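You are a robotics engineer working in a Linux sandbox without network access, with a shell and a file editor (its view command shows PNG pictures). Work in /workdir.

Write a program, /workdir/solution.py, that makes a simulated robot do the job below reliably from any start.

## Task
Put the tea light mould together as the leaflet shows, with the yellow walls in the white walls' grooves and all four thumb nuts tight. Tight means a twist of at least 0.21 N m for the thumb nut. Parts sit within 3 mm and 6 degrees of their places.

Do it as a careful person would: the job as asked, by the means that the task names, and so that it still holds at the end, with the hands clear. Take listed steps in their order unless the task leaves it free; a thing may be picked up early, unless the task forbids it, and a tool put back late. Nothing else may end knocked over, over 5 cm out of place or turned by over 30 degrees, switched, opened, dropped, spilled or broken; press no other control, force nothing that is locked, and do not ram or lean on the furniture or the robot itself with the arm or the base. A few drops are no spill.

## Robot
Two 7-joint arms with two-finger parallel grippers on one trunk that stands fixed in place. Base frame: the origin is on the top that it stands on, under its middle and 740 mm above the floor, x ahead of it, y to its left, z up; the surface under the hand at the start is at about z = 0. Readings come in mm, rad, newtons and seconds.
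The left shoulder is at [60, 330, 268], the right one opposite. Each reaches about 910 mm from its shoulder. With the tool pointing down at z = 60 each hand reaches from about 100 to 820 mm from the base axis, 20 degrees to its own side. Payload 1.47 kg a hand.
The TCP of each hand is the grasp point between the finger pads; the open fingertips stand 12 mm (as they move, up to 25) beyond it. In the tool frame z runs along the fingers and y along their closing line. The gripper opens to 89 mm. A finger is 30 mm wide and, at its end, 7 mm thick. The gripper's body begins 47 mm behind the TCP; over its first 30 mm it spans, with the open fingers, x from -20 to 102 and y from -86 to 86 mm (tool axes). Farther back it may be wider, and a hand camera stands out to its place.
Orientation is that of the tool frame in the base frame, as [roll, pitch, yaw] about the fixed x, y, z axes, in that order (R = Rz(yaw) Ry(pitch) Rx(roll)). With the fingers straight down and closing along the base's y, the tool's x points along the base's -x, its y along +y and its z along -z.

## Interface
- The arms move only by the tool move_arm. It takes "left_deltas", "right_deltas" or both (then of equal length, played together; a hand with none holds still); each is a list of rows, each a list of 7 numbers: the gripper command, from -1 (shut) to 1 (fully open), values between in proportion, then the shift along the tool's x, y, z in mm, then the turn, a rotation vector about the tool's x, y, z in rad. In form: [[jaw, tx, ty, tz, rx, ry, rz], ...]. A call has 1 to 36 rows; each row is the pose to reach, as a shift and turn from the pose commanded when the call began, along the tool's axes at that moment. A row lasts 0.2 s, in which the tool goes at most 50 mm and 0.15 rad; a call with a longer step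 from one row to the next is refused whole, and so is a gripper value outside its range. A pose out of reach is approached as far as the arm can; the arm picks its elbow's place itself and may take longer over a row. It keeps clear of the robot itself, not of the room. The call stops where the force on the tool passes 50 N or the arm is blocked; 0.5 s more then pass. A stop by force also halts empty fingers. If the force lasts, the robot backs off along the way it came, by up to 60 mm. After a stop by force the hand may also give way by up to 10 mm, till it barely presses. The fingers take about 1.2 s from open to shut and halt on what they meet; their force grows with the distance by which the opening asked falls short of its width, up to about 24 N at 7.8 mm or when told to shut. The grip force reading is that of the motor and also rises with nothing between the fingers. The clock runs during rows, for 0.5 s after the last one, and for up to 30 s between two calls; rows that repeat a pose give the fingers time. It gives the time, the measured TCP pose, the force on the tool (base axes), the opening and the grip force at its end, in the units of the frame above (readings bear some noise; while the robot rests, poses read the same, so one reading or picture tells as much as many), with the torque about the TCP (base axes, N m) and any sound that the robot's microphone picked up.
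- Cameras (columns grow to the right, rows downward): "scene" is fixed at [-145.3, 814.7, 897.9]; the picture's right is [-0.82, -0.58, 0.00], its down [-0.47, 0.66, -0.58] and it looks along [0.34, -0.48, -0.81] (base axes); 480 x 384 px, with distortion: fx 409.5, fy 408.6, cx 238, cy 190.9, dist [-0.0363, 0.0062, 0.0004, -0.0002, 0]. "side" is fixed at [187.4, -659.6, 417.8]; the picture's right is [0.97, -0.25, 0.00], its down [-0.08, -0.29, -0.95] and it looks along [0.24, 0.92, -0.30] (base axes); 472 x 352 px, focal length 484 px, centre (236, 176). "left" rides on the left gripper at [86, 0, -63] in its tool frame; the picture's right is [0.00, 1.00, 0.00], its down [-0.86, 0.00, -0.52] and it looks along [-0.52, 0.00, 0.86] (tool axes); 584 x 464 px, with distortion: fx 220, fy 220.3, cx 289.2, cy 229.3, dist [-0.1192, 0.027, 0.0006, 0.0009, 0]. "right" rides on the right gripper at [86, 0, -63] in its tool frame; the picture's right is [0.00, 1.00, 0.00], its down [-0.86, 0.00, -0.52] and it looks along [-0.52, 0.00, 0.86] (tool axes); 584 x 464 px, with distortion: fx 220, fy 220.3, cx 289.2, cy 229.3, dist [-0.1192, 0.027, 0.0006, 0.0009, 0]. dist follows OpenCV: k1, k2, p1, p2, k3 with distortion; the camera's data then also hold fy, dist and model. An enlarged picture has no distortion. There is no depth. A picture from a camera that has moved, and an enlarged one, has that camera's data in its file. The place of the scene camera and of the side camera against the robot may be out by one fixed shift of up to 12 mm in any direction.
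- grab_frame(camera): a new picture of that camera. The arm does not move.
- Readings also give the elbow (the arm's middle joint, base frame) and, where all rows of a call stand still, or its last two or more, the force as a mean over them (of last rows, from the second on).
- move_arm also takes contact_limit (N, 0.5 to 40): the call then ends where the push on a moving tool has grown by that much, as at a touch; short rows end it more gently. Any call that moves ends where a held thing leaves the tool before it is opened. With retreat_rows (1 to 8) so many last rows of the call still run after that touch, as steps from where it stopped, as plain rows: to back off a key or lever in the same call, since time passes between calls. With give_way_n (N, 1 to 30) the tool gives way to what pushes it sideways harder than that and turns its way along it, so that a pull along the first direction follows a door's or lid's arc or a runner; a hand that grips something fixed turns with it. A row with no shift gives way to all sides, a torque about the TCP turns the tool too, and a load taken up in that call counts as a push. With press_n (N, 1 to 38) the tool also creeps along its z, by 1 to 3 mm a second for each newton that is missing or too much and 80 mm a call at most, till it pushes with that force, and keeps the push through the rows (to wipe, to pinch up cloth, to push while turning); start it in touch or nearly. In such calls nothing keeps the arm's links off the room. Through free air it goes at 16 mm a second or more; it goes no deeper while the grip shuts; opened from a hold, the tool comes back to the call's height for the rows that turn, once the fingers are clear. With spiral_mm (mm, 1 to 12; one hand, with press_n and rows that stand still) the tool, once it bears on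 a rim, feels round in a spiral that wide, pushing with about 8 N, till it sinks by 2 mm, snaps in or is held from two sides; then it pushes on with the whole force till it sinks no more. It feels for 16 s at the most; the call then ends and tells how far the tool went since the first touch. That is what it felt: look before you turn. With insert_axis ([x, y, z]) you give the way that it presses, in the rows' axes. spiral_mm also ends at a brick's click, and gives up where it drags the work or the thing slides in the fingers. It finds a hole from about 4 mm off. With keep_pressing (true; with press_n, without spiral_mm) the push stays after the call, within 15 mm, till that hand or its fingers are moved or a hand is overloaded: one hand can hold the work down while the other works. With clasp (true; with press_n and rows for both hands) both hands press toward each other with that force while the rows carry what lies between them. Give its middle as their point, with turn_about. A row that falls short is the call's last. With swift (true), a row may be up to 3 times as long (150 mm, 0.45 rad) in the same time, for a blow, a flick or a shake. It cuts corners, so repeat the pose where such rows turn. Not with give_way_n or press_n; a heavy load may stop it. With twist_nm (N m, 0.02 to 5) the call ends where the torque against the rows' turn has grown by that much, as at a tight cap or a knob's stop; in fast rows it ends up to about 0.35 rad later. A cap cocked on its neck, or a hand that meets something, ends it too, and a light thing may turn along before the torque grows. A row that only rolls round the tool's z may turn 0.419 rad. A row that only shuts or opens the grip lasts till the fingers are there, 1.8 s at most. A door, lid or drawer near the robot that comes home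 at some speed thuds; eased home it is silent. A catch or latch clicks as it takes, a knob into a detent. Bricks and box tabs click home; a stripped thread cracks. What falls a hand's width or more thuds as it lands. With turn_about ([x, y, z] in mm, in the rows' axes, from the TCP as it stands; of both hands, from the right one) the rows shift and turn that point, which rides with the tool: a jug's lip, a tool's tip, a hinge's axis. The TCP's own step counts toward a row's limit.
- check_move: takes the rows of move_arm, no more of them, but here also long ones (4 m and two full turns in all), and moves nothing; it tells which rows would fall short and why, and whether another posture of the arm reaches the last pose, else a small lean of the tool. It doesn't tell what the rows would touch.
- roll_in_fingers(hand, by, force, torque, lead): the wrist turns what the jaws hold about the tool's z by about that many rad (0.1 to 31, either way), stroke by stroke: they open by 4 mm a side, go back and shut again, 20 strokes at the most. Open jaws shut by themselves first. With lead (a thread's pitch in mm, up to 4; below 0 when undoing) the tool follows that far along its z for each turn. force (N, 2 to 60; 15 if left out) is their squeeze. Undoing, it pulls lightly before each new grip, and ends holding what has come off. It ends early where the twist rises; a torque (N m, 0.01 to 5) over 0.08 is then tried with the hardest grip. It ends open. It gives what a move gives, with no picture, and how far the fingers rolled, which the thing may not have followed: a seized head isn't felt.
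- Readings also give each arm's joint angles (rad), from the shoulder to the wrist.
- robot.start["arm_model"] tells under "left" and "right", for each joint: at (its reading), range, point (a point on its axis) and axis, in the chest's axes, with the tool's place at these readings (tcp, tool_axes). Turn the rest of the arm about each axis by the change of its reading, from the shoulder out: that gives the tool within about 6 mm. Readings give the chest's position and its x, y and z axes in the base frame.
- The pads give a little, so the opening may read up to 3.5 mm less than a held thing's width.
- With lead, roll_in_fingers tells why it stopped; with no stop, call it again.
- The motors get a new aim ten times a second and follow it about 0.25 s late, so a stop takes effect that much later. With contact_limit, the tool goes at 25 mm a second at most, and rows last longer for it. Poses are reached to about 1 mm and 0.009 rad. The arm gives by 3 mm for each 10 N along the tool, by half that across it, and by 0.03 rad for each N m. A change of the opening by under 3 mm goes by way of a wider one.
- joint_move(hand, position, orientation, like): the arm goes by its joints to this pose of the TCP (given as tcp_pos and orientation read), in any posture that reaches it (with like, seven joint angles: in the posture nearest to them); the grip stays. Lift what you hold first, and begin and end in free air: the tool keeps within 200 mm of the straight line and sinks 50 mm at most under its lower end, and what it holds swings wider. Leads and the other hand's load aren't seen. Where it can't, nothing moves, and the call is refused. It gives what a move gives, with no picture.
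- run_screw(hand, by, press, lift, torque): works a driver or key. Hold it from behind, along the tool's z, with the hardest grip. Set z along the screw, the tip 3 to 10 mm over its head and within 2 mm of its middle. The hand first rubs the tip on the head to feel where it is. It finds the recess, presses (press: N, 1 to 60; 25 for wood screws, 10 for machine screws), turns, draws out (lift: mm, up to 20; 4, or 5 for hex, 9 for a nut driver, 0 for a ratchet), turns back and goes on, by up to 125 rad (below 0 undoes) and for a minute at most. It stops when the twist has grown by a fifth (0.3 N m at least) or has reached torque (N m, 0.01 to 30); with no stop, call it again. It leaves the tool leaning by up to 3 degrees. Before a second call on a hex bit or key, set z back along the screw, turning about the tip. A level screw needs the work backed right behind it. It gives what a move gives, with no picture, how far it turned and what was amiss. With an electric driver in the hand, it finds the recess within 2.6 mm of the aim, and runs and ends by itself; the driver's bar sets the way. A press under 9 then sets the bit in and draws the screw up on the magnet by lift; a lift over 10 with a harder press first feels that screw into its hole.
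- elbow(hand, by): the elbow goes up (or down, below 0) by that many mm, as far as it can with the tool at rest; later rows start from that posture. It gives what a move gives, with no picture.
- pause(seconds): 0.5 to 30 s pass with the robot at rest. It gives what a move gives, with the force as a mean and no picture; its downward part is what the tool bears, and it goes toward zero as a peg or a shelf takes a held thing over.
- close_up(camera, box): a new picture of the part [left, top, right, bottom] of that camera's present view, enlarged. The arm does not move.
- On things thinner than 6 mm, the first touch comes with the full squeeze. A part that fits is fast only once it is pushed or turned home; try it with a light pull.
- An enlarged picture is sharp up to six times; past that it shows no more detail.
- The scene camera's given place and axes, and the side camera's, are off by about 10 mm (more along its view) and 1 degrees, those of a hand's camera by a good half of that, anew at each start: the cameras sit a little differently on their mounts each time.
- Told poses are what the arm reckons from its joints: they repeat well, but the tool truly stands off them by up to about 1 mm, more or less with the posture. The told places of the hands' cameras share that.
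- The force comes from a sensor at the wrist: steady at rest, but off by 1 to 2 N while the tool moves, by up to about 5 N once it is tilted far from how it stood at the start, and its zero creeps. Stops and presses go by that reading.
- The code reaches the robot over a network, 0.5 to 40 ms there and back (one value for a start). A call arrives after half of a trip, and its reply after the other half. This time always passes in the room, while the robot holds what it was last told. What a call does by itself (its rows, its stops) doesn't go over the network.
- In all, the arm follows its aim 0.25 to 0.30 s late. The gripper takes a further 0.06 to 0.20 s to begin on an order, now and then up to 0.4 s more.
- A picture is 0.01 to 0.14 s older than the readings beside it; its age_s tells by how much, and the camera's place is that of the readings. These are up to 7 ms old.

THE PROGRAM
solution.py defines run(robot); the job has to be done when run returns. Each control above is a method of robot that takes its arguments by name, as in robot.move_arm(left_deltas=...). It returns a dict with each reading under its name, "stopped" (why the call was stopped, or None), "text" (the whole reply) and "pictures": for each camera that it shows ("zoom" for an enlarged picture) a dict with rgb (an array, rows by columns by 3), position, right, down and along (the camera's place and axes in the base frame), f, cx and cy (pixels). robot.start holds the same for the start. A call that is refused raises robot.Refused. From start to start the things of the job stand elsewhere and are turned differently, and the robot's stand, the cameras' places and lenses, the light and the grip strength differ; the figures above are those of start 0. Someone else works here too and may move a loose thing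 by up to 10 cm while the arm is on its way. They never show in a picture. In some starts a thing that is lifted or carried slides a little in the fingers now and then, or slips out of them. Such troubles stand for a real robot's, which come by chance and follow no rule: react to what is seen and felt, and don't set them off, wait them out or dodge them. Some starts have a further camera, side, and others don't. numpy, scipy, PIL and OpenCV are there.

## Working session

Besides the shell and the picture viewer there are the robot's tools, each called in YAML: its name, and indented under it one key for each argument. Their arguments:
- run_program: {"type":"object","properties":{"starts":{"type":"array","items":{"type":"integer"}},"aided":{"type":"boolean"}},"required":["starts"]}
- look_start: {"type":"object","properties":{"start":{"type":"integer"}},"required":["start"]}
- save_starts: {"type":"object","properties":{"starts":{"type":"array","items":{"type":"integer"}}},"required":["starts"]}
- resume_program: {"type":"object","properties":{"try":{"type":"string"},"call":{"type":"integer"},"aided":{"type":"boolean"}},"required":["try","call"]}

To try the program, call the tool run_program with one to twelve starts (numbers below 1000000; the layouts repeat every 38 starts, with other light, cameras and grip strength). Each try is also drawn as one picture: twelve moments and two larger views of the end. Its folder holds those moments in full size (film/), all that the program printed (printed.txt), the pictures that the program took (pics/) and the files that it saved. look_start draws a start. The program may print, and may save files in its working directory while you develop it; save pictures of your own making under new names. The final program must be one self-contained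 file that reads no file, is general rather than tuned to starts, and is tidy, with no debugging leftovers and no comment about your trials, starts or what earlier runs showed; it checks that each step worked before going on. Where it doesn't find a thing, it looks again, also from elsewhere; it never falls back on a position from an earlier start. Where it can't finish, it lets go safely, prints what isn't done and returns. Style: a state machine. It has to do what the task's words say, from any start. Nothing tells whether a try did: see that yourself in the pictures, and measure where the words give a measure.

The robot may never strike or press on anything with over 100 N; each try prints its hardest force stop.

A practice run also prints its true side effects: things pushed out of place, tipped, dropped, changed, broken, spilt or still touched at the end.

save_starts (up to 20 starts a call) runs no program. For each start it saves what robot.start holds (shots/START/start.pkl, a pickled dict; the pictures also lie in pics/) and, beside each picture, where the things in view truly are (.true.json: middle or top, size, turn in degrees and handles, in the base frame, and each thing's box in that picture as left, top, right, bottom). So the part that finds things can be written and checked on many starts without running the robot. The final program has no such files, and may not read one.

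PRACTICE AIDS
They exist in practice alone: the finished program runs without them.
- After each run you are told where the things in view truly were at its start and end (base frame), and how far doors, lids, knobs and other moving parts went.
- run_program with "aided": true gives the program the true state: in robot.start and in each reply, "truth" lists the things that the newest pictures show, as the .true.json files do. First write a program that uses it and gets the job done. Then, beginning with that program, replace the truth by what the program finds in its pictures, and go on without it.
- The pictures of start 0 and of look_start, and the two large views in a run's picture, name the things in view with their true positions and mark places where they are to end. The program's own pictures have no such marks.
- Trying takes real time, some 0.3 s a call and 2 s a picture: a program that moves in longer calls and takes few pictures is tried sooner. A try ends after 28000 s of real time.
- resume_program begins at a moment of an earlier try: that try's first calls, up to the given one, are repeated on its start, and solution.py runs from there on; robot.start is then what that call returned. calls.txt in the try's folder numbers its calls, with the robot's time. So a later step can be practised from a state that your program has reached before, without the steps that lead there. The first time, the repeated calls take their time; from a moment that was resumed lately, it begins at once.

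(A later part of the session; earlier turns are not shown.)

```bash
cd /workdir && cat src/e_hand.py
```

```text
# ----------------------------------------------------------------------------
# An arm with its gripper and camera
# ----------------------------------------------------------------------------

FINGERS_DOWN = frame(np.diag([1.0, -1.0, -1.0]))
ROW_SHIFT, ROW_TURN, MAX_ROWS = 46.0, 0.138, 36
UPPER_ARM, FOREARM, ELBOW_OFFSET, WRIST_OFFSET, WRIST_BACK = 297.7, 351.2, 77.5, 76.0, 247.0
LINK_RADIUS = 56.0
OWN_BASE = 230.0, (205, 150, 120, 120)      # its height; how far off it wrist, body, TCP and camera work freely
OTHER_BASE = 340.0, (222, 170, 145, 145)
FOLDED = 135.0              # a stretch below which the elbow has to be swung aside
USUAL_POSTURE = [0.0, 0.0, 0.0, 1.9, 0.0, 1.5, 0.0]
STROKE, LEAST_ROLL = 2.62, -2.77    # how far the wrist rolls at a time to turn a nut, and where it stops


def tool_pose(x, y, z, yaw, lean=0.0):
    """Fingers down with the camera toward `yaw`; a positive lean swings them toward the camera."""
    return upright(x, y, z, yaw) @ FINGERS_DOWN @ nudge((0, 0, 0, 0, lean, 0))


def heading(tool):
    """The yaw of a tool pose, taken from its closing line."""
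    return math.atan2(tool[0, 1], -tool[1, 1])


def slant(tool):
    """The sine of the angle between the fingers and the vertical."""
    return math.hypot(*tool[:2, 2])


def between(a, b, part):
    step = inverse(a) @ b
    return a @ nudge(np.r_[step[:3, 3], turn_of(step)] * part)


def eased(count):
    """Fractions of a way for about that many rows, with half steps at both ends."""
    steps = np.r_[0.5, np.ones(count - 1), 0.5] if count > 1 else np.ones(1)
    return np.cumsum(steps) / steps.sum()


def link_balls(elbow, wrist, hinge):
    """The middles of balls that cover the forearm and the wrist."""
    return np.vstack([np.linspace(wrist, elbow, 5)[1:], wrist + 48 * hinge, wrist - 48 * hinge])


class Hand:
    def __init__(self, robot, name):
        self.robot, self.name = robot, name
        model, picture = robot.start["arm_model"][name], robot.start["pictures"][name]
        self.model, self.chest = model, shift(*robot.start["chest position"])
        self.shoulder = apply(self.chest, model["point"][0])
        self.side = math.copysign(1, self.shoulder[1])
        self.roll_sign = -math.copysign(1, np.dot(model["axis"][6], np.array(model["tool_axes"])[:, 2]))
        self.read(robot.start)
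        self.aim = self.tool
        self.came_by = []       # the ends of the last way travelled, the later first
        self.among_things, self.may_change_posture = False, True
        self.jaw = 2 * self.opening / FULL_OPENING - 1
        self.lens = Lens(picture)
        self.told_mount = inverse(self.tool) @ camera_pose(picture)
        self.mount, self.calibrated = self.told_mount, False
        self.table_colour = View(picture, self).table_colour()

    def read(self, reply):
        turn = Rotation.from_euler("xyz", reply[self.name + "_orientation"]).as_matrix()
        self.tool = frame(turn, reply[self.name + "_tcp_pos"])
        self.opening = reply[self.name + "_width"]
        self.force = np.array(reply[self.name + "_force"])
        self.elbow = np.array(reply[self.name + "_elbow"])
        self.joints = reply[self.name + "_joint angles"]

    def set_opening(self, opening):
        """Sets the opening that the next rows ask for."""
        self.jaw = float(np.clip(2 * opening / FULL_OPENING - 1, -1, 1))

    # --- reach ---

    def bearing(self, tool):
        return math.atan2(tool[1, 3] - self.shoulder[1], tool[0, 3] - self.shoulder[0])

    def roll(self, tool):
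        """The tool's yaw against the arm's bearing: about the angle of the last joint."""
        return wrap(heading(tool) - self.bearing(tool))

    def present_roll(self):
        joint = self.roll_sign * self.joints[6]
        return joint + wrap(self.roll(self.aim) - joint)

    @property
    def wrist_backward(self):
        return self.joints[5] < 0 and self.may_change_posture

    def stretch(self, tool):
        """How far the wrist is from the shoulder at a tool pose."""
        wrist = tool[:3, 3] - WRIST_BACK * tool[:3, 2] - self.shoulder
        along = wrist @ tool[:3, 2]
        return math.hypot(math.sqrt(max(wrist @ wrist - along ** 2, 0.0)) - WRIST_OFFSET, along)

    def stretch_strain(self, tool):
        """0 where the wrist is easy to place, more near the arm's limits, infinite beyond them."""
        stretch = self.stretch(tool)
        points, lack = apply(tool, [(0, 0, -210), (0, 0, -60), (0, 0, 0), self.mount[:3, 3]]), 0.0
        for side, height, wanted in ((1, *OWN_BASE), (-1, *OTHER_BASE)):
            away = points - (self.shoulder[0], side * self.shoulder[1], height)
            away[:, 2] = np.maximum(away[:, 2], 0)
            lack = max(lack, *(wanted - np.linalg.norm(away, axis=1)))
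        if lack > 52 or not 100 < stretch < 643 or abs(self.bearing(tool)) > 2.6:
            return math.inf
        return max(0, stretch - 560) / 12 + max(lack / 3.5, (160 - stretch) / 8)

    def strain(self, tool):
        roll = abs(self.roll(tool))
        return self.stretch_strain(tool) + (max(0, roll - 2.5) * 6 if roll < 3.0 else math.inf)

    def highest_elbow(self, wrist):
        span = np.linalg.norm(wrist - self.shoulder)
        way = (wrist - self.shoulder) / span
        along = min(max((span ** 2 + UPPER_ARM ** 2 - FOREARM ** 2) / (2 * span), -UPPER_ARM), UPPER_ARM)
        return self.shoulder + along * way + math.sqrt(UPPER_ARM ** 2 - along ** 2) * square_to(way, UP)

    def links(self, tool):
        """Where the forearm and the wrist are expected at a tool pose, with the elbow up."""
        axis = tool[:3, 2]
        wrist = bend = tool[:3, 3] - WRIST_BACK * axis
        for _ in range(2):
            elbow = self.highest_elbow(wrist)
            back = unit(elbow - wrist + ELBOW_OFFSET * square_to(unit(elbow - wrist), elbow - self.shoulder))
            wrist = bend + WRIST_OFFSET * square_to(axis, back)
        balls = link_balls(elbow, wrist, square_to(axis, cross(axis, back)))
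        side = unit(cross(UP, bend - self.shoulder))
        if abs(axis @ side) < 0.45 and cross(back, axis) @ side > -0.3:     # the wrist may bend backward here
            balls = np.vstack([balls, link_balls(elbow, bend - WRIST_OFFSET * square_to(axis, UP), side)])
        return balls

    def present_joints(self):
        """A point on each joint's axis, and the axis."""
        pose, points, axes = self.chest, [], []
        for point, axis, change in zip(self.model["point"], self.model["axis"],
                                       np.subtract(self.joints, self.model["at"])):
            points.append(apply(pose, point))
            axes.append(pose[:3, :3] @ axis)
            pose = pose @ shift(*point) @ turned(np.array(axis), change) @ inverse(shift(*point))
        return points, axes

    def present_links(self):
        points, axes = self.present_joints()
        return link_balls(points[3], points[4], axes[5])

    def sweep(self, start, start_roll, goal, lift=0.0, round_shoulder=False):
        """Poses from start to goal that turn the tool the way round that the last joint allows."""
        ends = [start, goal]
        leans = [upright(0, 0, 0, -heading(t)) @ frame(t[:3, :3]) for t in ends]
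        radii = [np.linalg.norm(t[:2, 3] - self.shoulder[:2]) for t in ends]

        def pose_at(part):
            mix = np.array([1 - part, part])
            place = shift(*mix @ [t[:3, 3] for t in ends])
            if round_shoulder:
                bearing = mix @ [self.bearing(t) for t in ends]
                place[:2, 3] = self.shoulder[:2] + mix @ radii * np.array([math.cos(bearing), math.sin(bearing)])
            place[2, 3] += lift * min(1.0, 4 * part, 4 * (1 - part))
            yaw = self.bearing(place) + mix @ (start_roll, self.roll(goal))
            return place @ upright(0, 0, 0, yaw) @ between(*leans, part)

        parts = np.linspace(0, 1, 41)
        fine = [pose_at(part) for part in parts]
        steps = [inverse(a) @ b for a, b in zip(fine, fine[1:])]
        rows = np.r_[0, np.cumsum([max(np.linalg.norm(s[:3, 3]) / ROW_SHIFT, np.linalg.norm(turn_of(s)) / ROW_TURN,
                                       1e-6) for s in steps])]
        return [pose_at(np.interp(part * rows[-1], rows, parts)) for part in eased(math.ceil(rows[-1]))]

    def rows(self, poses, start=None):
        rows, back, turn = [], inverse(self.aim if start is None else start), np.zeros(3)
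        for pose in poses:
            step = back @ pose
            options = [turn_of(step) + k * 2 * math.pi * unit(turn_of(step)) for k in (0, -1, 1)]
            turn = min(options, key=lambda option: np.linalg.norm(option - turn))
            rows.append([self.jaw, *map(float, step[:3, 3]), *map(float, turn)])
        return rows

    def can_follow(self, poses):
        try:
            reply = self.robot.check_move(**{self.name + "_deltas": self.rows(poses)})
        except self.robot.Refused:
            return False
        return "fall short" not in reply["text"]

    # --- motion ---

    def follow(self, poses, **options):
        """Goes through the poses; returns why the robot stopped, or None."""
        for first in range(0, len(poses), MAX_ROWS):
            leg = poses[first:first + MAX_ROWS]
            reply = self.robot.move_arm(**{self.name + "_deltas": self.rows(leg)}, **options)
            self.update(reply, leg[-1])
            if reply["stopped"]:
                return reply["stopped"]
        return None

    def update(self, reply, asked=None):
        """Keeps `aim`, the pose that the robot was last commanded, in step with the readings."""
        self.read(reply)
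        unloaded = self.tool
        if np.linalg.norm(self.force) > 5:
            unloaded = self.tool @ shift(*-(self.force @ self.tool[:3, :3]) * (0.15, 0.15, 0.3))
        miss = None if asked is None or reply["stopped"] else inverse(asked) @ unloaded
        if miss is not None and np.linalg.norm(miss[:3, 3]) < 2.5 and np.linalg.norm(turn_of(miss)) < 0.02:
            self.aim = between(asked, unloaded, 0.25)
        else:
            self.aim = unloaded

    def line(self, goal, step=ROW_SHIFT, hold=0, **options):
        way = inverse(self.aim) @ goal
        count = math.ceil(max(np.linalg.norm(way[:3, 3]) / step, np.linalg.norm(turn_of(way)) / ROW_TURN, 1e-6))
        return self.follow([between(self.aim, goal, part) for part in eased(count)] + [goal] * hold, **options)

    def raise_elbow(self, tolerance):
        lack = self.highest_elbow(self.present_joints()[0][4])[2] - self.elbow[2]
        if lack > tolerance:
            self.update(self.robot.elbow(hand=self.name, by=float(lack)), self.aim)

    def swing_elbow_aside(self):
        """Lowers the elbow from its highest place, which it can only do on the side where the arm folds tightest."""
        if self.joints[2] > -0.25:
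            self.raise_elbow(0)
            self.update(self.robot.elbow(hand=self.name, by=-75.0), self.aim)

    def take_usual_posture(self):
        """Keeps the tool's pose, but with the joints near the middle of their ranges; a refusal is final."""
        self.may_change_posture = False
        orientation = Rotation.from_matrix(self.aim[:3, :3]).as_euler("xyz")
        reply = self.robot.joint_move(hand=self.name, position=self.aim[:3, 3].tolist(),
                                      orientation=orientation.tolist(), like=USUAL_POSTURE)
        self.update(reply, self.aim)
        self.may_change_posture = self.joints[5] > 0
        return reply["stopped"]

    def grip(self, opening):
        self.set_opening(opening)
        self.follow([self.aim])

    def press(self, force, **options):
        """Pushes straight down with that force; returns why the robot stopped, or None."""
        reply = self.robot.move_arm(**{self.name + "_deltas": self.rows([self.aim] * 4)}, press_n=force,
                                    insert_axis=(-UP @ self.aim[:3, :3]).tolist(), **options)
        self.update(reply)
        return reply["stopped"]

    def screw(self, by, torque, lead, calls=5):
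        """Rolls what is between the fingers until something stops it; returns the angle and the reason."""
        rolled, start = 0.0, self.aim
        for _ in range(calls):
            reply = self.robot.roll_in_fingers(hand=self.name, by=by, torque=torque, lead=lead)
            self.update(reply)
            self.set_opening(self.opening)
            rolled += reply["fingers rolled"]
            stopped = reply["stopped"] or self.turn_to(start)
            if stopped:
                break
        return rolled, stopped

    def turn_to(self, attitude):
        """Turns the tool on the spot, the way round that the last joint allows."""
        goal = frame(attitude[:3, :3], self.aim[:3, 3])
        return self.follow(self.sweep(self.aim, self.present_roll(), goal) + [goal])

    def pause(self, seconds=0.5):
        self.update(self.robot.pause(seconds=seconds), self.aim)

    # --- pictures ---

    def picture(self):
        return View(self.robot.grab_frame(camera=self.name)["pictures"][self.name], self)

    def close_up(self, shape, pose, margin):
        """An enlarged picture of the place where the shape is expected."""
        points = apply(inverse(self.tool @ self.mount) @ pose, shape.skin)
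        points = points[self.lens.shows(points)]
        if not len(points):
            return self.picture()
        pixels = self.lens.pixels(points)
        pad = margin * self.lens.focal[0] / np.median(points[:, 2])
        low, high = pixels.min(axis=0) - pad, pixels.max(axis=0) + pad
        half = np.maximum((high - low) / 2, self.lens.size / 12)
        box = np.r_[np.maximum((low + high) / 2 - half, 0), np.minimum((low + high) / 2 + half, self.lens.size)]
        return View(self.robot.close_up(camera=self.name, box=box.tolist())["pictures"]["zoom"], self)
```

```bash
cd /workdir && cat src/f_plan.py
```

```text
# ----------------------------------------------------------------------------
# Planning: which hand, which hold, which seat, and by which way
# ----------------------------------------------------------------------------

CARRY_HEIGHT = 105.0        # of a carried part's underside: over the studs and nuts
HOVER = 95.0                # how far back from a hold the hand looks before it goes in
LEANS = (0.0, 0.25, -0.25, 0.5, -0.5, 0.75)
LEAN_RANGE = (-0.56, 1.6)   # farther back, the camera would meet the table
TWELFTHS = np.arange(24) * math.pi / 12
PAD_CORNERS = np.array([(x, 0, z) for x in (-15, 15) for z in (0, -36)])
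PAD = np.array([(x, 0, z) for x in np.arange(-14.25, 15, 1.5) for z in np.arange(-0.75, -36, -1.5)])
PAD_CELL = 1.5 ** 2


class Hold:
    """A way to hold a part: the tool's pose in the part's frame, and the width between the fingers."""

    def __init__(self, tool, width, price):
        self.tool, self.width, self.price = tool, width, price

    @property
    def fingertips(self):
        return self.tool @ shift(z=fingertip(self.width))


@functools.lru_cache(maxsize=None)
def seating_holds(kind):
    """The holds from which a part can go to its seat, the plainest first."""
    offsets = (0.0, 30.0, -30.0) if kind is LONG_WALL else (0.0,)
    sides = (0.0, math.pi) if kind is LONG_WALL else (0.0,)
    holds = []
    for lean, offset, side in itertools.product(LEANS[:1] if kind is NUT else LEANS, offsets, sides):
        height = kind.tip_height - kind.height / 2 + 8.0 * abs(math.sin(lean))
        tool = tool_pose(offset, 0, height, 0.0, lean) @ shift(7.0 * np.sign(lean), 0, -fingertip(kind.width))
        holds.append(Hold(turned(UP, side) @ tool, kind.width, 7 * abs(lean) ** 0.5 + abs(offset) / 8))
    return sorted(holds, key=lambda hold: hold.price)


def headroom(hand, hover):
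    """How much higher the hand has to stop at first, so that its elbow is free to swing."""
    return 120.0 * (hand.stretch(hover) < FOLDED + 15)


def stand_offs(hand, tool):
    """The poses from which a tool pose is approached: a slanting hand or a folded arm first stops higher up."""
    hover = tool @ shift(z=-HOVER)
    rise = 80 * slant(tool) if slant(tool) > 0.55 else headroom(hand, hover)
    return [raised(hover, rise), hover] if rise else [hover]


def slant_price(tool):
    """What the attitude of a tool pose counts against a hold; infinite if it is out of the question."""
    lean, side = math.atan2(tool[2, 0], -tool[2, 2]), abs(tool[2, 1])
    return 2 * lean ** 2 + 12 * side if LEAN_RANGE[0] < lean < LEAN_RANGE[1] and side < 0.6 else math.inf


def stance(kind, up):
    """The pose of a part that rests on the table with that direction of its own upward."""
    pose = tilted(np.eye(4), np.array(up), UP)
    return raised(pose, -kind.shape.bottom(pose))


@functools.lru_cache(maxsize=None)
def onward_holds(kind, up):
    """The best hold of each sort with which a part in that stance is turned further toward standing right."""
    best = {}
    for hold, next_up in turning_holds(kind, stance(kind, up), (0,), (0,)):
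        level = abs(hold.tool[:3, 1] @ up) < 0.01
        if level and kind.regrips(next_up) < kind.regrips(up):
            best.setdefault((*hold.tool[:3, 1].round(2), *next_up.round(2)), hold)
    return list(best.values())[:8]


def turning_holds(kind, pose, offsets=(0, 1, -1, 2, -2), lifts=(0, 6, 14)):
    """Holds for a part as it lies, each with the direction in the part that is to be up when it is set down."""
    lying_up, holds = pose[2, :3], []
    askew = angle_between(pose, levelled(kind, pose)) > 0.3
    bases = [turned(UP, turn) for turn in (TWELFTHS if kind.round else TWELFTHS[::6])]
    bases += [turned(X_AXIS, turn) for turn in (math.pi / 2, -math.pi / 2)]
    for basis, axis, sign in itertools.product(bases, (0, 2), (1, -1)):
        closing, up = basis[:3, 1], sign * basis[:3, axis]
        width, along = kind.size[np.abs(closing).argmax()], unit(np.cross(closing, lying_up))
        if width > FULL_OPENING - 8 or kind.regrips(up) > kind.regrips(lying_up) + askew:
            continue
        set_down = stance(kind, up)
        for angle in np.arange(48) * math.pi / 24:
            attitude = basis @ turned(Y_AXIS, angle)
            price = slant_price(pose @ attitude) + slant_price(set_down @ attitude) + 25 * kind.regrips(up)
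            for offset, lift in itertools.product(offsets, lifts) if price < math.inf else ():
                tips = shift(*offset * kind.length / 8 * along + lift * lying_up) @ attitude @ shift(z=10)
                for way, margin in ((lying_up, 1.4), (up, -0.5 if kind is NUT else 1.6)):
                    lack = (kind.shape.corners @ way).min() + margin - (apply(tips, PAD_CORNERS) @ way).min()
                    tips = shift(*max(lack, 0) * way) @ tips
                area = PAD_CELL * np.sum(kind.shape.depth(np.eye(4), apply(tips, PAD + (0, width / 2 - 0.6, 0))) < 0)
                if area > 25:
                    extra = 5 * kind.length / area + 1.5 * abs(offset) + lift / 6
                    holds.append((Hold(tips @ shift(z=-fingertip(width)), width, price + extra), up))
    return sorted(holds, key=lambda pair: pair[0].price)


class Station:
    """A tool pose at which a part is taken or left, with the opening of the fingers there."""

    def __init__(self, tool, opening, cost, seat=None):
        self.tool, self.opening, self.cost, self.seat = tool, opening, cost, seat


class Plan:
    def __init__(self, hand, part, hold, pick, place, plate):
        self.hand, self.part, self.width, self.pick = hand, part, hold.width, pick
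        self.on_part = inverse(part.pose) @ pick.tool       # the tool in the frame of the lying part
        self.in_hand = inverse(hold.tool)                   # the held part in the tool's frame
        self.cost = (hold.price + pick.cost + place.cost + gap(pick.tool, place.tool) / 1000
                     + 0.1 * abs(hand.roll(pick.tool) - hand.roll(place.tool)) + 3 * (not hand.calibrated))
        self.attempts = 0
        self.touched = False    # whether the fingers have come near the part
        self.aim_at(place, plate)

    def aim_at(self, place, plate):
        self.place = place
        self.target = inverse(plate) @ place.tool @ self.in_hand    # where the part goes, in the plate's frame

    @property
    def load(self):
        return self.part, self.in_hand

    def over(self, tool):
        """The tool pose raised so that the held part is at carrying height."""
        return raised(tool, max(CARRY_HEIGHT - self.part.kind.shape.bottom(tool @ self.in_hand), 0.0))

    def arrival(self, tool):
        """Where the hand comes to when it brings the part to a tool pose."""
        return raised(self.over(tool), headroom(self.hand, self.over(tool)))


class Planner:
    def __init__(self, world, hands):
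        self.world, self.hands = world, hands
        self.spurned = []       # tool poses at which something went wrong

    # --- ways ---

    def room(self, hand, tool, opening, load=None, enough=16.0):
        """The clearances of the arm, and of the gripper with its load: (part, pose in the tool's frame)."""
        movers, held = [(gripper(round(opening)), tool)], []
        if load is not None:
            movers.append((load[0].kind.shape, tool @ load[1]))
            held.append(load[0])
        return np.array([self.world.arm_clearance(hand.links(tool), held, enough),
                         self.world.clearance(movers, held, enough)])

    def ways(self, hand, start, start_roll, goal, opening, load=None):
        """Lists of poses from start to goal that stay in reach and clear of everything known."""
        at_ends = np.minimum(*(self.room(hand, pose, opening, load) for pose in (start, goal))) - (6.0, 1.0)
        limit = max(hand.stretch_strain(start), hand.stretch_strain(goal)) + 3
        untried = list(itertools.product((0.0, 70.0, 170.0, 260.0), (False, True)))
        for needed in (at_ends, np.minimum(at_ends, 7.0)):
            for style in list(untried):
                poses = hand.sweep(start, start_roll, goal, *style)
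                halfway = [between(a, b, 0.5) for a, b in zip(poses, poses[1:])]
                if all(hand.stretch_strain(pose) <= limit and all(self.room(hand, pose, opening, load) >= needed)
                       for pose in poses + halfway):
                    untried.remove(style)
                    yield poses

    def lifting(self, plan, tool):
        """The poses by which a part is lifted: straight up, but first out from under the clock face."""
        start = tool
        movers = [(gripper(round(plan.width)), raised(tool, 35)), (plan.part.kind.shape, raised(tool @ plan.in_hand, 35))]
        if any(separation(*mover, *thing, 4.0) < 4 for mover in movers for thing in self.world.scenery):
            start = raised(tool, 3) @ shift(z=-50)
        return [start, plan.over(start)]

    def rehearse(self, plan):
        """The station of the plan that the arm cannot get to, or None if it can go through all of it."""
        hand, pick, place = plan.hand, plan.pick.tool, plan.place.tool
        first, *lower = stand_offs(hand, pick)
        picking = thinned(hand.sweep(hand.aim, hand.present_roll(), first, round_shoulder=True), 11)
        if plan.part.seat is not None:
            return None if hand.can_follow(picking + [pick]) else plan.pick
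        picking += lower + [pick] + self.lifting(plan, pick)
        if not hand.can_follow(picking):
            return plan.pick
        over = plan.arrival(place)
        across = next(self.ways(hand, picking[-1], hand.roll(picking[-1]), over, plan.width, plan.load), None)
        placing = [place] + stand_offs(hand, place)[:1]
        return None if across and hand.can_follow(picking + thinned(across, 16) + placing) else plan.place

    def viewpoints(self, hand, spot, roll, heights):
        """A few tool poses at that roll from which the camera has a plate-sized spot in sight, the best first."""
        away = spot[:2, 3] - hand.shoulder[:2]
        bearing, distance = math.atan2(away[1], away[0]), np.linalg.norm(away)
        rim = apply(spot, ring(1.0, MAT_TOP, 12) * (125, 70, 1))
        aside, options = upright(0, 0, 0, bearing + roll)[:2, 1] * 55, []
        for back, lean, height in itertools.product((0, 60, -60, 130, -130, 220, -220), (0.0, 0.35, -0.35), heights):
            tool = tool_pose(*hand.shoulder[:2] + unit(away) * (distance - back) + aside, height, bearing + roll, lean)
            camera, fingers = tool @ hand.mount, gripper(round(hand.opening), False)
            seen = hand.lens.shows(apply(inverse(camera), rim), 15) & ~fingers.hides(tool, camera[:3, 3], rim, 3)
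            safe = height >= 300 or self.world.floor.margin([tool[:3, 3], camera[:3, 3]]).min() > 0
            safe = safe and hand.strain(tool) < 4 and all(self.room(hand, tool, hand.opening, None, 25) >= 24)
            if safe and seen.mean() > 0.5:
                price = hand.strain(tool) + abs(back) / 100 + 2 * abs(lean) + height / 25 - 6 * seen.mean()
                options.append((price, tool))
        return [tool for _, tool in sorted(options, key=lambda option: option[0])[:3]]

    # --- stations ---

    @staticmethod
    def effort(hand, tool):
        """What it takes of the arm to come to a tool pose and to rise from it."""
        strain = max(map(hand.strain, [tool, raised(tool, 90)] + stand_offs(hand, tool)))
        return strain + (0.15 + 0.8 * slant(tool) ** 4) * abs(hand.roll(tool))

    def station(self, hand, part, tool, width, seat=None, placing=False):
        """The station at a tool pose, or None if the arm does not reach it or the gripper does not fit."""
        ways_out = [tool @ shift(z=-HOVER)] + [raised(tool, 70)] * placing
        stops = [tool] + ways_out + stand_offs(hand, tool)[:-1]
        cost = self.effort(hand, tool)
        if cost == math.inf or gripper(round(width)).bottom(tool) < 0.5:
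            return None
        cost += 4 * sum(gap(tool, bad) < 25 and angle_between(tool, bad) < 0.4 for bad in self.spurned)
        poses = stops + [between(tool, way_out, 0.3) for way_out in ways_out]
        stations = []
        for play, price in ((16, 0.0), (10, 1.0), (6, 3.0), (3.5, 8.0)):
            opening = min(width + play, FULL_OPENING)
            room = self.world.clearance([(gripper(round(opening)), pose) for pose in poses], [part], 8.0)
            if room > 0.7:
                stations.append(Station(tool, opening, cost + price + (8.0 - room) ** 2 / 10, seat))
            if room > 5 or room < -7:
                break
        if not stations:
            return None
        station = min(stations, key=lambda s: s.cost)
        room = self.world.arm_clearance(np.vstack([hand.links(pose) for pose in stops[:2]]), [part], 40.0)
        station.cost += (40.0 - room) ** 2 / 250
        if part.kind is NUT and (seat is not None or part.seat is not None):
            station.cost += (15.0 - self.room_to_turn(hand, tool)) / 3
        return station if room > 5 else None

    def room_to_turn(self, hand, tool):
        """The gripper's clearance from the robot and the scenery while it tightens a nut from that pose."""
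        first = min(0.0, hand.roll(tool) - STROKE - LEAST_ROLL)
        movers = [(gripper(42), tool @ turned(UP, first + turn)) for turn in np.linspace(0, STROKE, 6)]
        return self.world.clearance(movers, [PLATE, *self.world.parts], 15.0)

    def picks(self, hand, part, hold, turns):
        """The stations at which a part can be taken; those from which it is hard to see cost more."""
        stations = [self.station(hand, part, part.pose @ turned(UP, turn) @ hold.tool, hold.width) for turn in turns]
        stations = [s for s in stations if s]
        for station in stations if part.seat is None else ():
            eyes = [(station.tool @ shift(z=-back) @ hand.mount)[:3, 3] for back in (0, HOVER)]
            station.cost += 12 * max(0.0, max(self.world.hidden_share(part, eye) for eye in eyes) - 0.2)
        return stations

    def seat_places(self, hand, part, hold):
        kind, stations = part.kind, []
        for seat, turn in itertools.product(self.world.open_seats(kind), kind.turns):
            tool = self.world.plate @ kind.seats[seat] @ turned(UP, turn) @ hold.tool
            stations.append(self.station(hand, part, tool, hold.width, seat, True))
        return [s for s in stations if s]

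    def free_spots(self, part, count=6):
        """Open places on the table where the hands work well, with their price; the best, well apart."""
        grid = np.array(list(itertools.product(range(180, 520, 20), range(-260, 660, 20), [10.0])))
        room = np.min([shape.depth(pose, grid) for shape, pose in self.world.things(part)]
                      + [self.world.floor.margin(grid) - 20], axis=0)
        wanted = max(part.kind.length / 2 + 40, 110)
        prices = np.maximum(wanted - room, 0) / 12 + np.linalg.norm(grid - part.pose[:3, 3], axis=1) / 800
        for hand in self.hands:
            near_plate = gap(shift(*hand.shoulder), self.world.plate) < 500
            prices += [min(hand.stretch_strain(tool_pose(x, y, 30, 0)), 1.0 + 3 * near_plate) for x, y, _ in grid]
        spots = []
        for i in np.argsort(prices):
            if room[i] > 30 and len(spots) < count and all(math.dist(grid[i, :2], s[1:]) > 70 for s in spots):
                spots.append((prices[i], *grid[i, :2]))
        return spots

    def table_places(self, hand, part, hold, up, spots, count=5):
        """The best stations that leave the part on the table with that direction of its own upward."""
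        kind, resting = part.kind, stance(part.kind, up)
        resting = raised(resting, max(0.0, 1.6 - apply(resting @ hold.fingertips, PAD_CORNERS)[:, 2].min()))
        stations = []
        for (price, x, y), turn in itertools.product(spots, TWELFTHS[::2]):
            pose = upright(x, y, 0, turn) @ resting
            room = min(self.world.clearance([(kind.shape, pose)], [part], 35.0),
                       self.world.floor.margin(apply(pose, kind.shape.corners)).min() - 20)
            station = room > 10 and self.station(hand, part, pose @ hold.tool, hold.width, placing=True)
            if station:
                station.cost += price + (35 - room) / 8
                stations.append(station)
        stations.sort(key=lambda s: s.cost)
        if kind.regrips(up):
            del stations[6 * count:]
            for station in stations:
                pose = station.tool @ inverse(hold.tool)
                onward = [self.station(each, part, pose @ other.tool, other.width)
                          for other in onward_holds(kind, tuple(up.round(6))) for each in self.hands]
                station.cost += min((s.cost for s in onward if s), default=20.0)
        return sorted(stations, key=lambda s: s.cost)[:count]

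    # --- plans ---

    def combine(self, hand, part, hold, picks, places):
        return [Plan(hand, part, hold, pick, place, self.world.plate) for pick in picks for place in places]

    def direct_plans(self, part):
        """Plans that take an upright part straight to a seat."""
        plans = []
        for hold, hand in itertools.product(seating_holds(part.kind) if part.upright else (), self.hands):
            if len(plans) > 3 and hold.price + 3 * (not hand.calibrated) > min(plan.cost for plan in plans) + 1:
                continue
            picks = self.picks(hand, part, hold, part.kind.turns)
            plans += self.combine(hand, part, hold, picks, self.seat_places(hand, part, hold) if picks else [])
        return plans

    def shunt_plans(self, part, batch=50):
        """Batches of plans that set the part down in a better place or a better way up, to be gripped anew."""
        if part.kind.round and abs(part.pose[2, 2]) < 0.999:
            part.pose = part.pose @ turned(UP, math.atan2(part.pose[2, 1], part.pose[2, 0]))
        options = [(self.effort(hand, part.pose @ hold.tool), hand, hold, up)
                   for hold, up in turning_holds(part.kind, part.pose) for hand in self.hands]
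        plans, spots, settled = [], self.free_spots(part), set()
        for effort, hand, hold, up in sorted(options, key=lambda option: option[0] + option[2].price):
            attitude = (hand, *up.round(2), *hold.tool[:3, :3].round(2).flat)
            picks = effort < math.inf and attitude not in settled and self.picks(hand, part, hold, [0.0])
            if picks and separation(gripper(round(hold.width + 5)), hold.tool, part.kind.shape, np.eye(4), 2.0) > 0.5:
                places = self.table_places(hand, part, hold, up, spots)
                plans += self.combine(hand, part, hold, picks, places)
                if places and picks[0].cost < effort + 2:
                    settled.add(attitude)
            if len(plans) > batch:
                yield plans
                plans = []
        yield plans

    def tightening_plans(self, nut):
        hold = seating_holds(NUT)[0]
        return [Plan(hand, nut, hold, pick, pick, self.world.plate)
                for hand in self.hands for pick in self.picks(hand, nut, hold, NUT.turns)]

    def places_for_load(self, plan, to_seat):
        """Where the part that is in the hand can go, the best first."""
        hand, part, hold = plan.hand, plan.part, Hold(inverse(plan.in_hand), plan.width, 0.0)
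        places = self.seat_places(hand, part, hold) if to_seat else []
        spots = self.free_spots(part)
        ups = [sign * axis for axis in np.eye(3) for sign in (1, -1)]
        for up in sorted(ups, key=part.kind.regrips):
            if not places and slant_price(stance(part.kind, up) @ hold.tool) < math.inf:
                places = self.table_places(hand, part, hold, up, spots, 12)
        return sorted(places, key=lambda s: s.cost + 0.1 * abs(hand.roll(s.tool) - hand.present_roll()))


def thinned(poses, count):
    return [poses[int(i)] for i in np.linspace(len(poses) - 1, 0, min(count, len(poses)), endpoint=False)[::-1]]
```

```bash
cd /workdir && sed -n 1,290p src/g_job.py
```

```text
# ----------------------------------------------------------------------------
# The job, as a state machine: each state is a method that returns the next one
# ----------------------------------------------------------------------------

SURVEY_HEIGHT = 380.0
SURVEY_LINE = (560, 310, 60, -190)
SAGGED = (0.5, 0.5, 4, 0.004, 0.003, 0.012)     # how a held part may have moved, in upright axes
ASKEW = (7, 1, 5, 0.015, 0.15, 0.015)           # the same after a knock, in the tool's axes
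THREAD_PITCH = 1.0
LIFT_LIMIT = 7.0            # N; half of what would lift the plate along with a part that has jammed
TIGHT_TWIST = 0.3           # N m, with a margin over the 0.21 that is asked for
SEATING_ATTEMPTS = 3        # with one grip, before the part is put down and gripped anew
MAX_SETBACKS, MAX_STALLS, MAX_CHOICES = 30, 4, 100


class Setback(Exception):
    """A step that did not work out."""


class Job:
    def __init__(self, robot):
        self.robot = robot
        self.hands = [Hand(robot, name) for name in ("left", "right")]
        self.world = World(self.hands)
        self.planner = Planner(self.world, self.hands)
        self.plan = None
        self.holding = False
        self.spots = []         # places that need a closer look
        self.tour = []          # places to try while a part is missing
        self.setbacks = self.stalls = self.choices = 0

    def run(self):
        state = self.survey
        while state is not None:
            try:
                state = state()
            except (Setback, self.robot.Refused, ArithmeticError, LookupError, ValueError, cv2.error) as setback:
                print(f"Setback in {state.__name__}: {setback}")
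                self.setbacks += 1
                state = self.recover if self.setbacks < MAX_SETBACKS else self.finish

    # --- moving about ---

    @staticmethod
    def move(stopped):
        if stopped:
            raise Setback(f"the arm was {stopped}")

    def try_travel(self, hand, goal, load=None):
        for poses in self.planner.ways(hand, hand.aim, hand.present_roll(), goal, hand.opening, load):
            if hand.can_follow(thinned(poses, 24)):
                hand.came_by = [goal, hand.aim]
                self.move(hand.follow(poses + [goal]))
                return np.linalg.norm(hand.tool[:3, 3] - goal[:3, 3]) < 6 and angle_between(hand.tool, goal) < 0.06
        return False

    def travel(self, hand, goal, load=None):
        """Goes to the goal through free air: directly, from above, by the hand's easiest place, or back as it came."""
        middle, above = tool_pose(340, 0.75 * hand.shoulder[1], 300, 0.0), raised(goal, 130)
        for detour in ([], [above], [middle], [middle, above], hand.came_by + [middle]):
            legs = zip(detour, detour[1:] + [goal])
            if (all(any(self.planner.ways(hand, a, hand.roll(a), b, hand.opening, load)) for a, b in legs)
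                    and all(self.try_travel(hand, stop, load) for stop in detour + [goal])):
                return
        raise Setback("no clear way")

    def mind_arm(self, hand, goal):
        """Sets the elbow so that the tool can shift on to the goal, with the forearm and the wrist clear."""
        if hand.stretch(goal) < FOLDED:
            hand.swing_elbow_aside()
        else:
            hand.raise_elbow(70 - 55 * slant(goal))
        if not hand.can_follow([goal]):
            raise Setback("the arm cannot get there")
        links = hand.present_links() + goal[:3, 3] - hand.tool[:3, 3]
        if self.world.arm_clearance(links, [self.plan.part, TRUNK]) < 0:
            raise Setback("there is no room for the arm")

    def park(self, hand):
        goal = tool_pose(190, hand.side * 620, SURVEY_HEIGHT, hand.side * 1.1)
        if gap(hand.aim, goal) > 20:
            self.travel(hand, goal)

    def make_way_for(self, hand):
        for other in self.hands:
            if other is not hand:
                self.park(other)

    def withdraw(self, hand):
        """Draws the fingers back from among things, or else lifts the hand a little."""
        goal = raised(hand.aim, np.clip(200 - hand.aim[2, 3], 0, 50))
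        if hand.among_things:
            goal = hand.aim @ shift(z=-HOVER)
        self.move(hand.line(goal, step=16, hold=1))
        if hand.among_things and np.linalg.norm(hand.tool[:3, 3] - goal[:3, 3]) > HOVER / 2:
            hand.raise_elbow(0)
            raise Setback("the hand did not get clear")
        hand.among_things = False

    def straighten(self, hand):
        """Brings an arm back into its usual posture if slanting work has left its wrist bent over backward."""
        if hand.wrist_backward:
            self.make_way_for(hand)
            self.travel(hand, tool_pose(300, 0.75 * hand.shoulder[1], SURVEY_HEIGHT, 0.0))
        if hand.wrist_backward:
            self.move(hand.take_usual_posture())

    def best(self, plans, tries=40):
        """The cheapest plan that the arm can go through; plans like one that it cannot are put off."""
        for _ in range(tries):
            if not plans:
                break
            plan = min(plans, key=lambda p: p.cost)
            self.make_way_for(plan.hand)
            fault = self.planner.rehearse(plan)
            if fault is None:
                return plan
            plans = [other for other in plans if other is not plan and other.pick is not fault]
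            for other in plans:
                other.cost += 3 * (other.place is fault) + (other.pick is plan.pick) + (other.hand is plan.hand)
        return None

    # --- looking ---

    def look_round(self, hand, spot, take_picture, rolls=(-2.1, -0.7, 0.7, 2.1), heights=(175, 300)):
        """Pictures of a spot from several sides."""
        views = []
        for roll in rolls[::1 if hand.present_roll() < 0 else -1]:
            if any(self.try_travel(hand, tool) for tool in self.planner.viewpoints(hand, spot, roll, heights)):
                hand.pause()
                views.append(take_picture())
        return views

    def calibrate(self, hand, far_views=()):
        """Finds how the hand's camera really sits, from pictures of the plate taken from afar and all round."""
        world = self.world
        take_picture = functools.partial(hand.close_up, PLATE, world.plate, 35)
        far_views = far_views or self.look_round(hand, world.plate, take_picture, [0.0], [SURVEY_HEIGHT])
        views = self.look_round(hand, world.plate, take_picture)
        if len(views) < 2:
            raise Setback("the plate is out of this camera's sight")
        if not world.calibrate(hand, views + far_views):
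            raise Setback("the plate was not seen well enough to check the camera")

    def lose(self, part, spot):
        """Has a part looked for, first at that spot."""
        if part.seat is None:
            self.world.forget(part)
        part.doubted = True
        self.spots.insert(0, shift(*spot[:2, 3]))
        self.tour = self.world.tour(spot)

    def look_at_load(self, reach=None):
        """Measures the held part and, with a reach, the plate in the same picture."""
        plan, world = self.plan, self.world
        hand, part = plan.hand, plan.part
        hand.pause()
        part.pose = hand.tool @ plan.in_hand
        view = hand.close_up(PLATE, world.plate, 15) if reach else hand.close_up(part.kind.shape, part.pose, 25)
        things = world.things(part, PLATE)
        fit = fit_pose([view], part.kind.shape, part.pose, SAGGED, 9, things, turned(UP, heading(view.tool)))
        if fit.support < (0.95 if plan.attempts else 0.8):
            askew = fit_pose([view], part.kind.shape, part.pose, ASKEW, 14, things, view.tool)
            askew = fit_pose([view], part.kind.shape, askew.pose, np.divide(ASKEW, 3), 3, things, view.tool)
            fit = askew if askew.score > 1.12 * fit.score else fit
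        if fit.support < 0.5:
            plan.attempts += SEATING_ATTEMPTS
            raise Setback(f"the {part.kind.name} is not seen as it should be in the fingers")
        part.pose, plan.in_hand = fit.pose, inverse(view.tool) @ fit.pose
        if reach and world.track_plate([view], world.plate, reach) is False:
            raise Setback("the plate is not where it was")

    # --- the held part against its target ---

    def goal_tool(self, height=0.0):
        """The tool pose that has the held part at that height over its target."""
        return self.world.plate @ raised(self.plan.target, height) @ inverse(self.plan.in_hand)

    def entry_height(self):
        kind = self.plan.part.kind
        return kind.entry - (self.plan.target[2, 3] - kind.height / 2)

    def height_over_seat(self):
        plan = self.plan
        return (inverse(self.world.plate) @ plan.hand.tool @ plan.in_hand)[2, 3] - plan.target[2, 3]

    def touch_down(self, stopped):
        """Passes a stop by contact, but not the loss of the part."""
        if stopped and self.plan.hand.opening < self.plan.width - 6:
            self.move(stopped)

    # --- states: finding ---

    def survey(self):
        """Looks over the whole table from above."""
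        world, hand = self.world, self.hands[0]
        if world.plate is None:
            for each in self.hands:
                self.move(each.line(raised(each.aim, SURVEY_HEIGHT - each.aim[2, 3])))
        self.make_way_for(hand)
        views, ahead = [], 300 + 40 * math.sin(2 * self.setbacks)
        for y in SURVEY_LINE[::1 if hand.aim[1, 3] > np.mean(SURVEY_LINE) else -1]:
            if self.try_travel(hand, tool_pose(ahead, y, SURVEY_HEIGHT, 0.0, 0.3)):
                hand.pause()
                views.append(hand.picture())
        if not hand.calibrated:
            world.find_scenery(views)
        if not world.find_plate(views) and world.plate is None:
            raise Setback("the plate was not found")
        world.note_floor(views)
        if not hand.calibrated:
            self.calibrate(hand, world.nearest_views(views, world.plate, 3))
            world.find_scenery(views)
        for kind in filter(world.missing, LEAFLET_ORDER):
            world.adopt(kind, world.standing_fits(views, kind, TABLE_AREA))
        world.note_rest()
        world.note_floor(views)
        self.tour = world.tour(shift(400, -400))
        return self.choose

    def search(self):
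        """Looks closely at one spot: for missing parts, and whether the others are still as they were."""
        world, spot = self.world, self.spots.pop(0)
        hand = min(self.hands, key=lambda h: gap(shift(*h.shoulder), spot) + 330 * (not h.calibrated) - 150 * h.side)
        self.make_way_for(hand)
        if not hand.calibrated:
            self.calibrate(hand)
        hand.grip(8)
        views = self.look_round(hand, spot, hand.picture)
        if len(views) < 2:
            return self.choose
        plate_lost = gap(spot, world.plate) < 200 and not world.find_plate(views)
        for place in world.take_in(views, spot):
            self.tour = world.tour(place)
        return self.survey if plate_lost else self.choose

    def choose(self):
        """Decides what comes next: a closer look, a stray part, the leaflet's next part, or the end."""
        world, self.plan = self.world, None
        self.choices += 1
        if self.choices > MAX_CHOICES:
            return self.finish
        for hand in self.hands:
            self.straighten(hand)
        if not self.spots and self.tour and any(world.missing(kind) for kind in LEAFLET_ORDER):
            self.spots.append(self.tour.pop(0))
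        if self.spots:
            return self.search
        if world.due() is None:
            return self.finish
        self.plan = next(filter(None, map(self.best, self.options(world.due()))), None)
        return self.approach if self.plan else self.rethink

    def rethink(self):
        """With no part of the due kind within sight and reach: has them all looked for afresh."""
        kind = self.world.due()
        self.stalls += 1
        self.planner.spurned.clear()
        self.world.tumbled.add(kind)
        if not self.world.loose(kind):
            self.world.phantoms.clear()
        for part in self.world.loose(kind):
            self.world.phantoms += [(kind, part.pose)] * (not part.upright)
            self.lose(part, part.pose)
        return self.survey if self.stalls < MAX_STALLS else self.finish

    def options(self, kind):
        """Lists of plans, in the order in which they are preferred."""
        world, planner = self.world, self.planner
        due = world.loose(kind)

        def shunts(part):
            return itertools.islice(planner.shunt_plans(part), 4)

        for part in world.loose():
            if world.lies_on_mould(part) or not part.upright:
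                yield planner.direct_plans(part) if part in due else []
                yield from shunts(part)
        if kind is NUT:
            yield [plan for nut in world.seated(NUT) if not nut.tight for plan in planner.tightening_plans(nut)]
        yield [plan for part in due for plan in planner.direct_plans(part)]
        for part in due:
            yield from shunts(part)
        for part, other in itertools.product(due, world.loose()):
            if other is not part and separation(part.kind.shape, part.pose, other.kind.shape, other.pose, 30) < 30:
                yield from shunts(other)

    # --- states: moving a part ---
```

```bash
cd /workdir && sed -n 290,540p src/g_job.py
```

```text
    # --- states: moving a part ---

    def approach(self):
        """Goes to just short of the part and looks whether it is still as planned."""
        plan, world = self.plan, self.world
        hand, part = plan.hand, plan.part
        if not hand.calibrated:
            self.calibrate(hand)
        hand.set_opening(plan.pick.opening)
        expected = part.pose
        first, *lower = stand_offs(hand, expected @ plan.on_part)
        self.travel(hand, first)
        self.mind_arm(hand, expected @ plan.on_part)
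        for stop in lower:
            self.move(hand.line(stop, step=20))
        hand.pause()
        if part.seat is not None:
            if world.track_plate([hand.close_up(PLATE, world.plate, 15)], world.plate, 8) is False:
                raise Setback("the plate is not where it was")
            return self.reach
        view = hand.picture()
        fit = world.fit_part([view], part.kind, part.pose, 9, part)
        if fit is None:
            world.phantoms += [(part.kind, part.pose)] * (world.hidden_share(part, view.camera[:3, 3]) < 0.3)
            raise Setback(f"the {part.kind.name} is not where it was")
        part.lay(fit.pose)
        if gap(part.pose, expected) > 12 or angle_between(part.pose, expected) > 0.2:
            return self.choose
        return self.reach

    def reach(self):
        """Brings the open fingers round the part."""
        plan = self.plan
        hand, tool = plan.hand, plan.part.pose @ plan.on_part
        hand.among_things = plan.touched = True
        self.move(hand.line(tool @ shift(z=-45), step=25))
        self.move(hand.line(tool, step=5, hold=1, contact_limit=6))
        if np.linalg.norm(hand.tool[:3, 3] - tool[:3, 3]) > 4:
            raise Setback(f"the hand did not get to the {plan.part.kind.name}")
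        return self.grasp if plan.part.seat is None else self.tighten

    def grasp(self):
        plan, world = self.plan, self.world
        hand, part, kind = plan.hand, plan.part, plan.part.kind
        fit = world.fit_part([hand.picture()], kind, part.pose, 3, part)
        if fit is None or gap(fit.pose, part.pose) > 4 or angle_between(fit.pose, part.pose) > 0.3:
            raise Setback(f"the {kind.name} is no longer between the fingers")
        hand.grip(0)
        if not plan.width - 5 < hand.opening < plan.width + 2.5:
            raise Setback(f"the fingers closed to {hand.opening:.0f} mm on the {kind.name}")
        self.holding, hand.among_things = True, False
        plan.in_hand = plan.in_hand.copy()
        plan.in_hand[[0, 2], 3] = (inverse(hand.tool) @ fit.pose)[[0, 2], 3]
        clear, lifted = self.planner.lifting(plan, hand.aim)
        if world.lies_on_mould(part):
            self.move(hand.line(raised(hand.aim, 25), step=4, contact_limit=LIFT_LIMIT))
        elif gap(clear, hand.aim) > 1:
            self.move(hand.line(clear, step=10))
        self.move(hand.line(lifted, step=20))
        return self.carry

    def carry(self):
        plan = self.plan
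        goal = self.goal_tool()
        if plan.part.kind is LONG_WALL and plan.place.seat is not None:
            goal[:3, 3] += 0.8 * (self.world.plate[:3, 3] - (goal @ plan.in_hand)[:3, 3]) * (1, 1, 0)
        self.travel(plan.hand, plan.arrival(goal), plan.load)
        self.mind_arm(plan.hand, goal)
        return self.set_down if plan.place.seat is None else self.align

    def set_down(self):
        """Lowers the part onto the table."""
        plan, hand = self.plan, self.plan.hand
        if plan.attempts <= 2 * SEATING_ATTEMPTS:
            self.look_at_load()
        lowest = gripper(round(plan.width)).bottom(self.goal_tool())
        self.move(hand.line(self.goal_tool(14), step=20))
        self.touch_down(hand.line(self.goal_tool(max(-2.5, 0.3 - lowest)), step=2, hold=1, contact_limit=3))
        return self.release

    def align(self):
        """Brings the held part to just over the studs, pin or grooves."""
        plan, hand = self.plan, self.plan.hand
        height = self.entry_height() + 7
        self.look_at_load(6)
        self.move(hand.line(plan.over(self.goal_tool())))
        self.move(hand.line(self.goal_tool(height), step=15))
        self.look_at_load(2)
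        if self.world.clearance([(gripper(round(plan.width)), self.goal_tool())], [plan.part]) < -0.5:
            plan.attempts += SEATING_ATTEMPTS
            raise Setback(f"the {plan.part.kind.name} has slid too far in the fingers")
        self.move(hand.line(self.goal_tool(height - 3)))
        return self.insert

    def insert(self):
        """Lowers the part into its seat, feeling for the way in where it bears on a rim."""
        plan = self.plan
        hand, kind = plan.hand, plan.part.kind
        entry, heights = self.entry_height(), [self.height_over_seat()]
        while heights[-1] > -2:
            heights.append(heights[-1] - (4.0 if 7 < heights[-1] < entry - 4 else 1.5))
        self.touch_down(hand.follow([self.goal_tool(h) for h in heights[1:]], contact_limit=6))
        before = math.inf
        while 1.2 < self.height_over_seat() < min(kind.guided, before - 4):
            before = self.height_over_seat()
            self.touch_down(hand.press(7 if kind is NUT else 14))
        on_rim = entry - 2.4 < self.height_over_seat() < entry + 3
        if on_rim and (kind.round or plan.attempts):
            self.touch_down(hand.press(10, spiral_mm=4))
        lowest, highest = (3.0, entry - 1.4) if kind is NUT else (-5.0, min(entry - 2.4, 7.0))
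        if not lowest < self.height_over_seat() < highest:
            raise Setback(f"the {kind.name} stopped {self.height_over_seat():.1f} mm over its seat")
        plan.part.seat, plan.part.on_plate = plan.place.seat, raised(plan.target, self.height_over_seat() * (kind is NUT))
        centred = np.linalg.norm(plan.in_hand[:2, 3]) < 1.2 and plan.in_hand[2, 2] < -0.999
        return self.tighten if kind is NUT and centred else self.release

    def tighten(self):
        """Runs the nut down its stud until the twist rises."""
        plan = self.plan
        hand, nut = plan.hand, plan.part
        self.holding, hand.among_things = False, True
        seat = NUT.seats[nut.seat]
        rolled, stopped = hand.screw(31, TIGHT_TWIST, THREAD_PITCH)
        if "twist" not in (stopped or ""):
            raise Setback(f"the nut did not come tight: {stopped}")
        if nut.on_plate[2, 3] - seat[2, 3] - rolled * THREAD_PITCH / (2 * math.pi) > 3:
            return self.unscrew
        nut.on_plate, nut.tight = seat, True
        return self.release

    def unscrew(self):
        """Takes off a nut that has jammed short of the bar."""
        plan = self.plan
        hand, nut = plan.hand, plan.part
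        self.move(hand.turn_to(upright(0, 0, 0, hand.bearing(hand.aim) - STROKE / 2) @ FINGERS_DOWN))
        hand.screw(-31, 2 * TIGHT_TWIST, -THREAD_PITCH)
        hand.grip(0)
        self.holding, hand.among_things = True, False
        plan.place.seat, plan.target, nut.seat = nut.seat, frame(plan.target[:3, :3], NUT.seats[nut.seat][:3, 3]), None
        raise Setback("the nut had jammed on its stud")

    def release(self):
        plan, world = self.plan, self.world
        hand, part = plan.hand, plan.part
        self.holding, hand.among_things = False, True
        hand.grip(plan.place.opening)
        if part.seat is None:
            part.lay(levelled(part.kind, world.plate @ plan.target))
        else:
            part.pose = world.plate @ part.on_plate
        self.withdraw(hand)
        return self.verify

    def verify(self):
        """Checks by sight that the part has stayed where it was left."""
        plan, world = self.plan, self.world
        hand, part = plan.hand, plan.part
        if part.seat is None:
            stayed = world.confirm([hand.picture()], part)
        else:
            view = hand.close_up(PLATE, world.plate, 15)
            stayed = world.track_plate([view], world.plate, 9) is not False and world.confirm([view], part)
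        if not stayed:
            raise Setback(f"the {part.kind.name} is not seen where it was left")
        return self.choose

    # --- states: setbacks and the end ---

    def recover(self):
        """Gets the hand clear after a setback, and has the place looked at again."""
        plan = self.plan
        if plan is None:
            for hand in self.hands:
                self.withdraw(hand)
            return self.survey
        hand, part = plan.hand, plan.part
        hand.pause()
        if self.holding and hand.opening > plan.width - 6:
            return self.reconsider
        if not self.holding and part.seat is None:
            self.planner.spurned.append(part.pose @ plan.on_part)
        if plan.touched and part.seat is None:
            self.world.tumbled.add(part.kind)
        for core in self.world.seated(CORE):
            core.doubted = self.holding and not self.world.seated(BAR)
        self.lose(part, hand.tool if self.holding else part.pose)
        self.plan, self.holding = None, False
        if hand.among_things:
            hand.grip(plan.pick.opening)
        self.withdraw(hand)
        return self.choose

    def reconsider(self):
        """With the part still in the fingers: tries a seat again, or takes the part to the table."""
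        plan, world = self.plan, self.world
        hand = plan.hand
        plan.attempts += 1
        self.move(hand.line(raised(hand.tool, 0.5)))
        if plan.attempts > 5 * SEATING_ATTEMPTS or hand.line(plan.over(hand.aim), step=5, contact_limit=LIFT_LIMIT):
            self.let_go()
            raise Setback(f"the {plan.part.kind.name} had to be let go")
        to_seat = plan.place.seat is not None
        self.planner.spurned.append(plan.place.tool)
        if to_seat:
            self.try_travel(hand, raised(hand.aim, 260 - hand.aim[2, 3]), plan.load)
            hand.pause()
            plan.part.pose = hand.tool @ plan.in_hand
            to_seat = world.find_plate([hand.picture()]) and plan.attempts < SEATING_ATTEMPTS
            if not to_seat:
                self.spots.append(world.plate)
        for place in self.planner.places_for_load(plan, to_seat)[:12]:
            if self.try_travel(hand, plan.arrival(place.tool), plan.load) and hand.can_follow([place.tool]):
                plan.aim_at(place, world.plate)
                return self.carry
        raise Setback(f"no place for the {plan.part.kind.name}")

    def let_go(self):
        """Lowers the held part onto whatever is under it and opens the fingers."""
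        plan, hand = self.plan, self.plan.hand
        start, underside = hand.aim, plan.part.kind.shape.bottom(hand.aim @ plan.in_hand)
        hand.line(raised(start, -underside), step=5, contact_limit=4)
        hand.grip(plan.width + 12)
        plan.part.pose = hand.tool @ plan.in_hand
        self.holding, hand.among_things = False, True

    def finish(self):
        """Takes the hands clear and tells what is left undone."""
        world = self.world
        for hand in self.hands:
            try:
                if self.plan is not None and self.plan.hand is hand:
                    if self.holding:
                        self.let_go()
                    self.withdraw(hand)
                self.park(hand)
            except (Setback, self.robot.Refused) as setback:
                print(f"The {hand.name} hand stays where it is: {setback}")
        undone = [f"{len(world.open_seats(kind))} x {kind.name} not in place" for kind in LEAFLET_ORDER
                  if world.open_seats(kind)]
        undone += ["a thumb nut is not tight" for nut in world.seated(NUT) if not nut.tight]
        print("Not done: " + "; ".join(undone) if undone else "The mould is put together and all four nuts are tight.")


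def run(robot):
    Job(robot).run()
```

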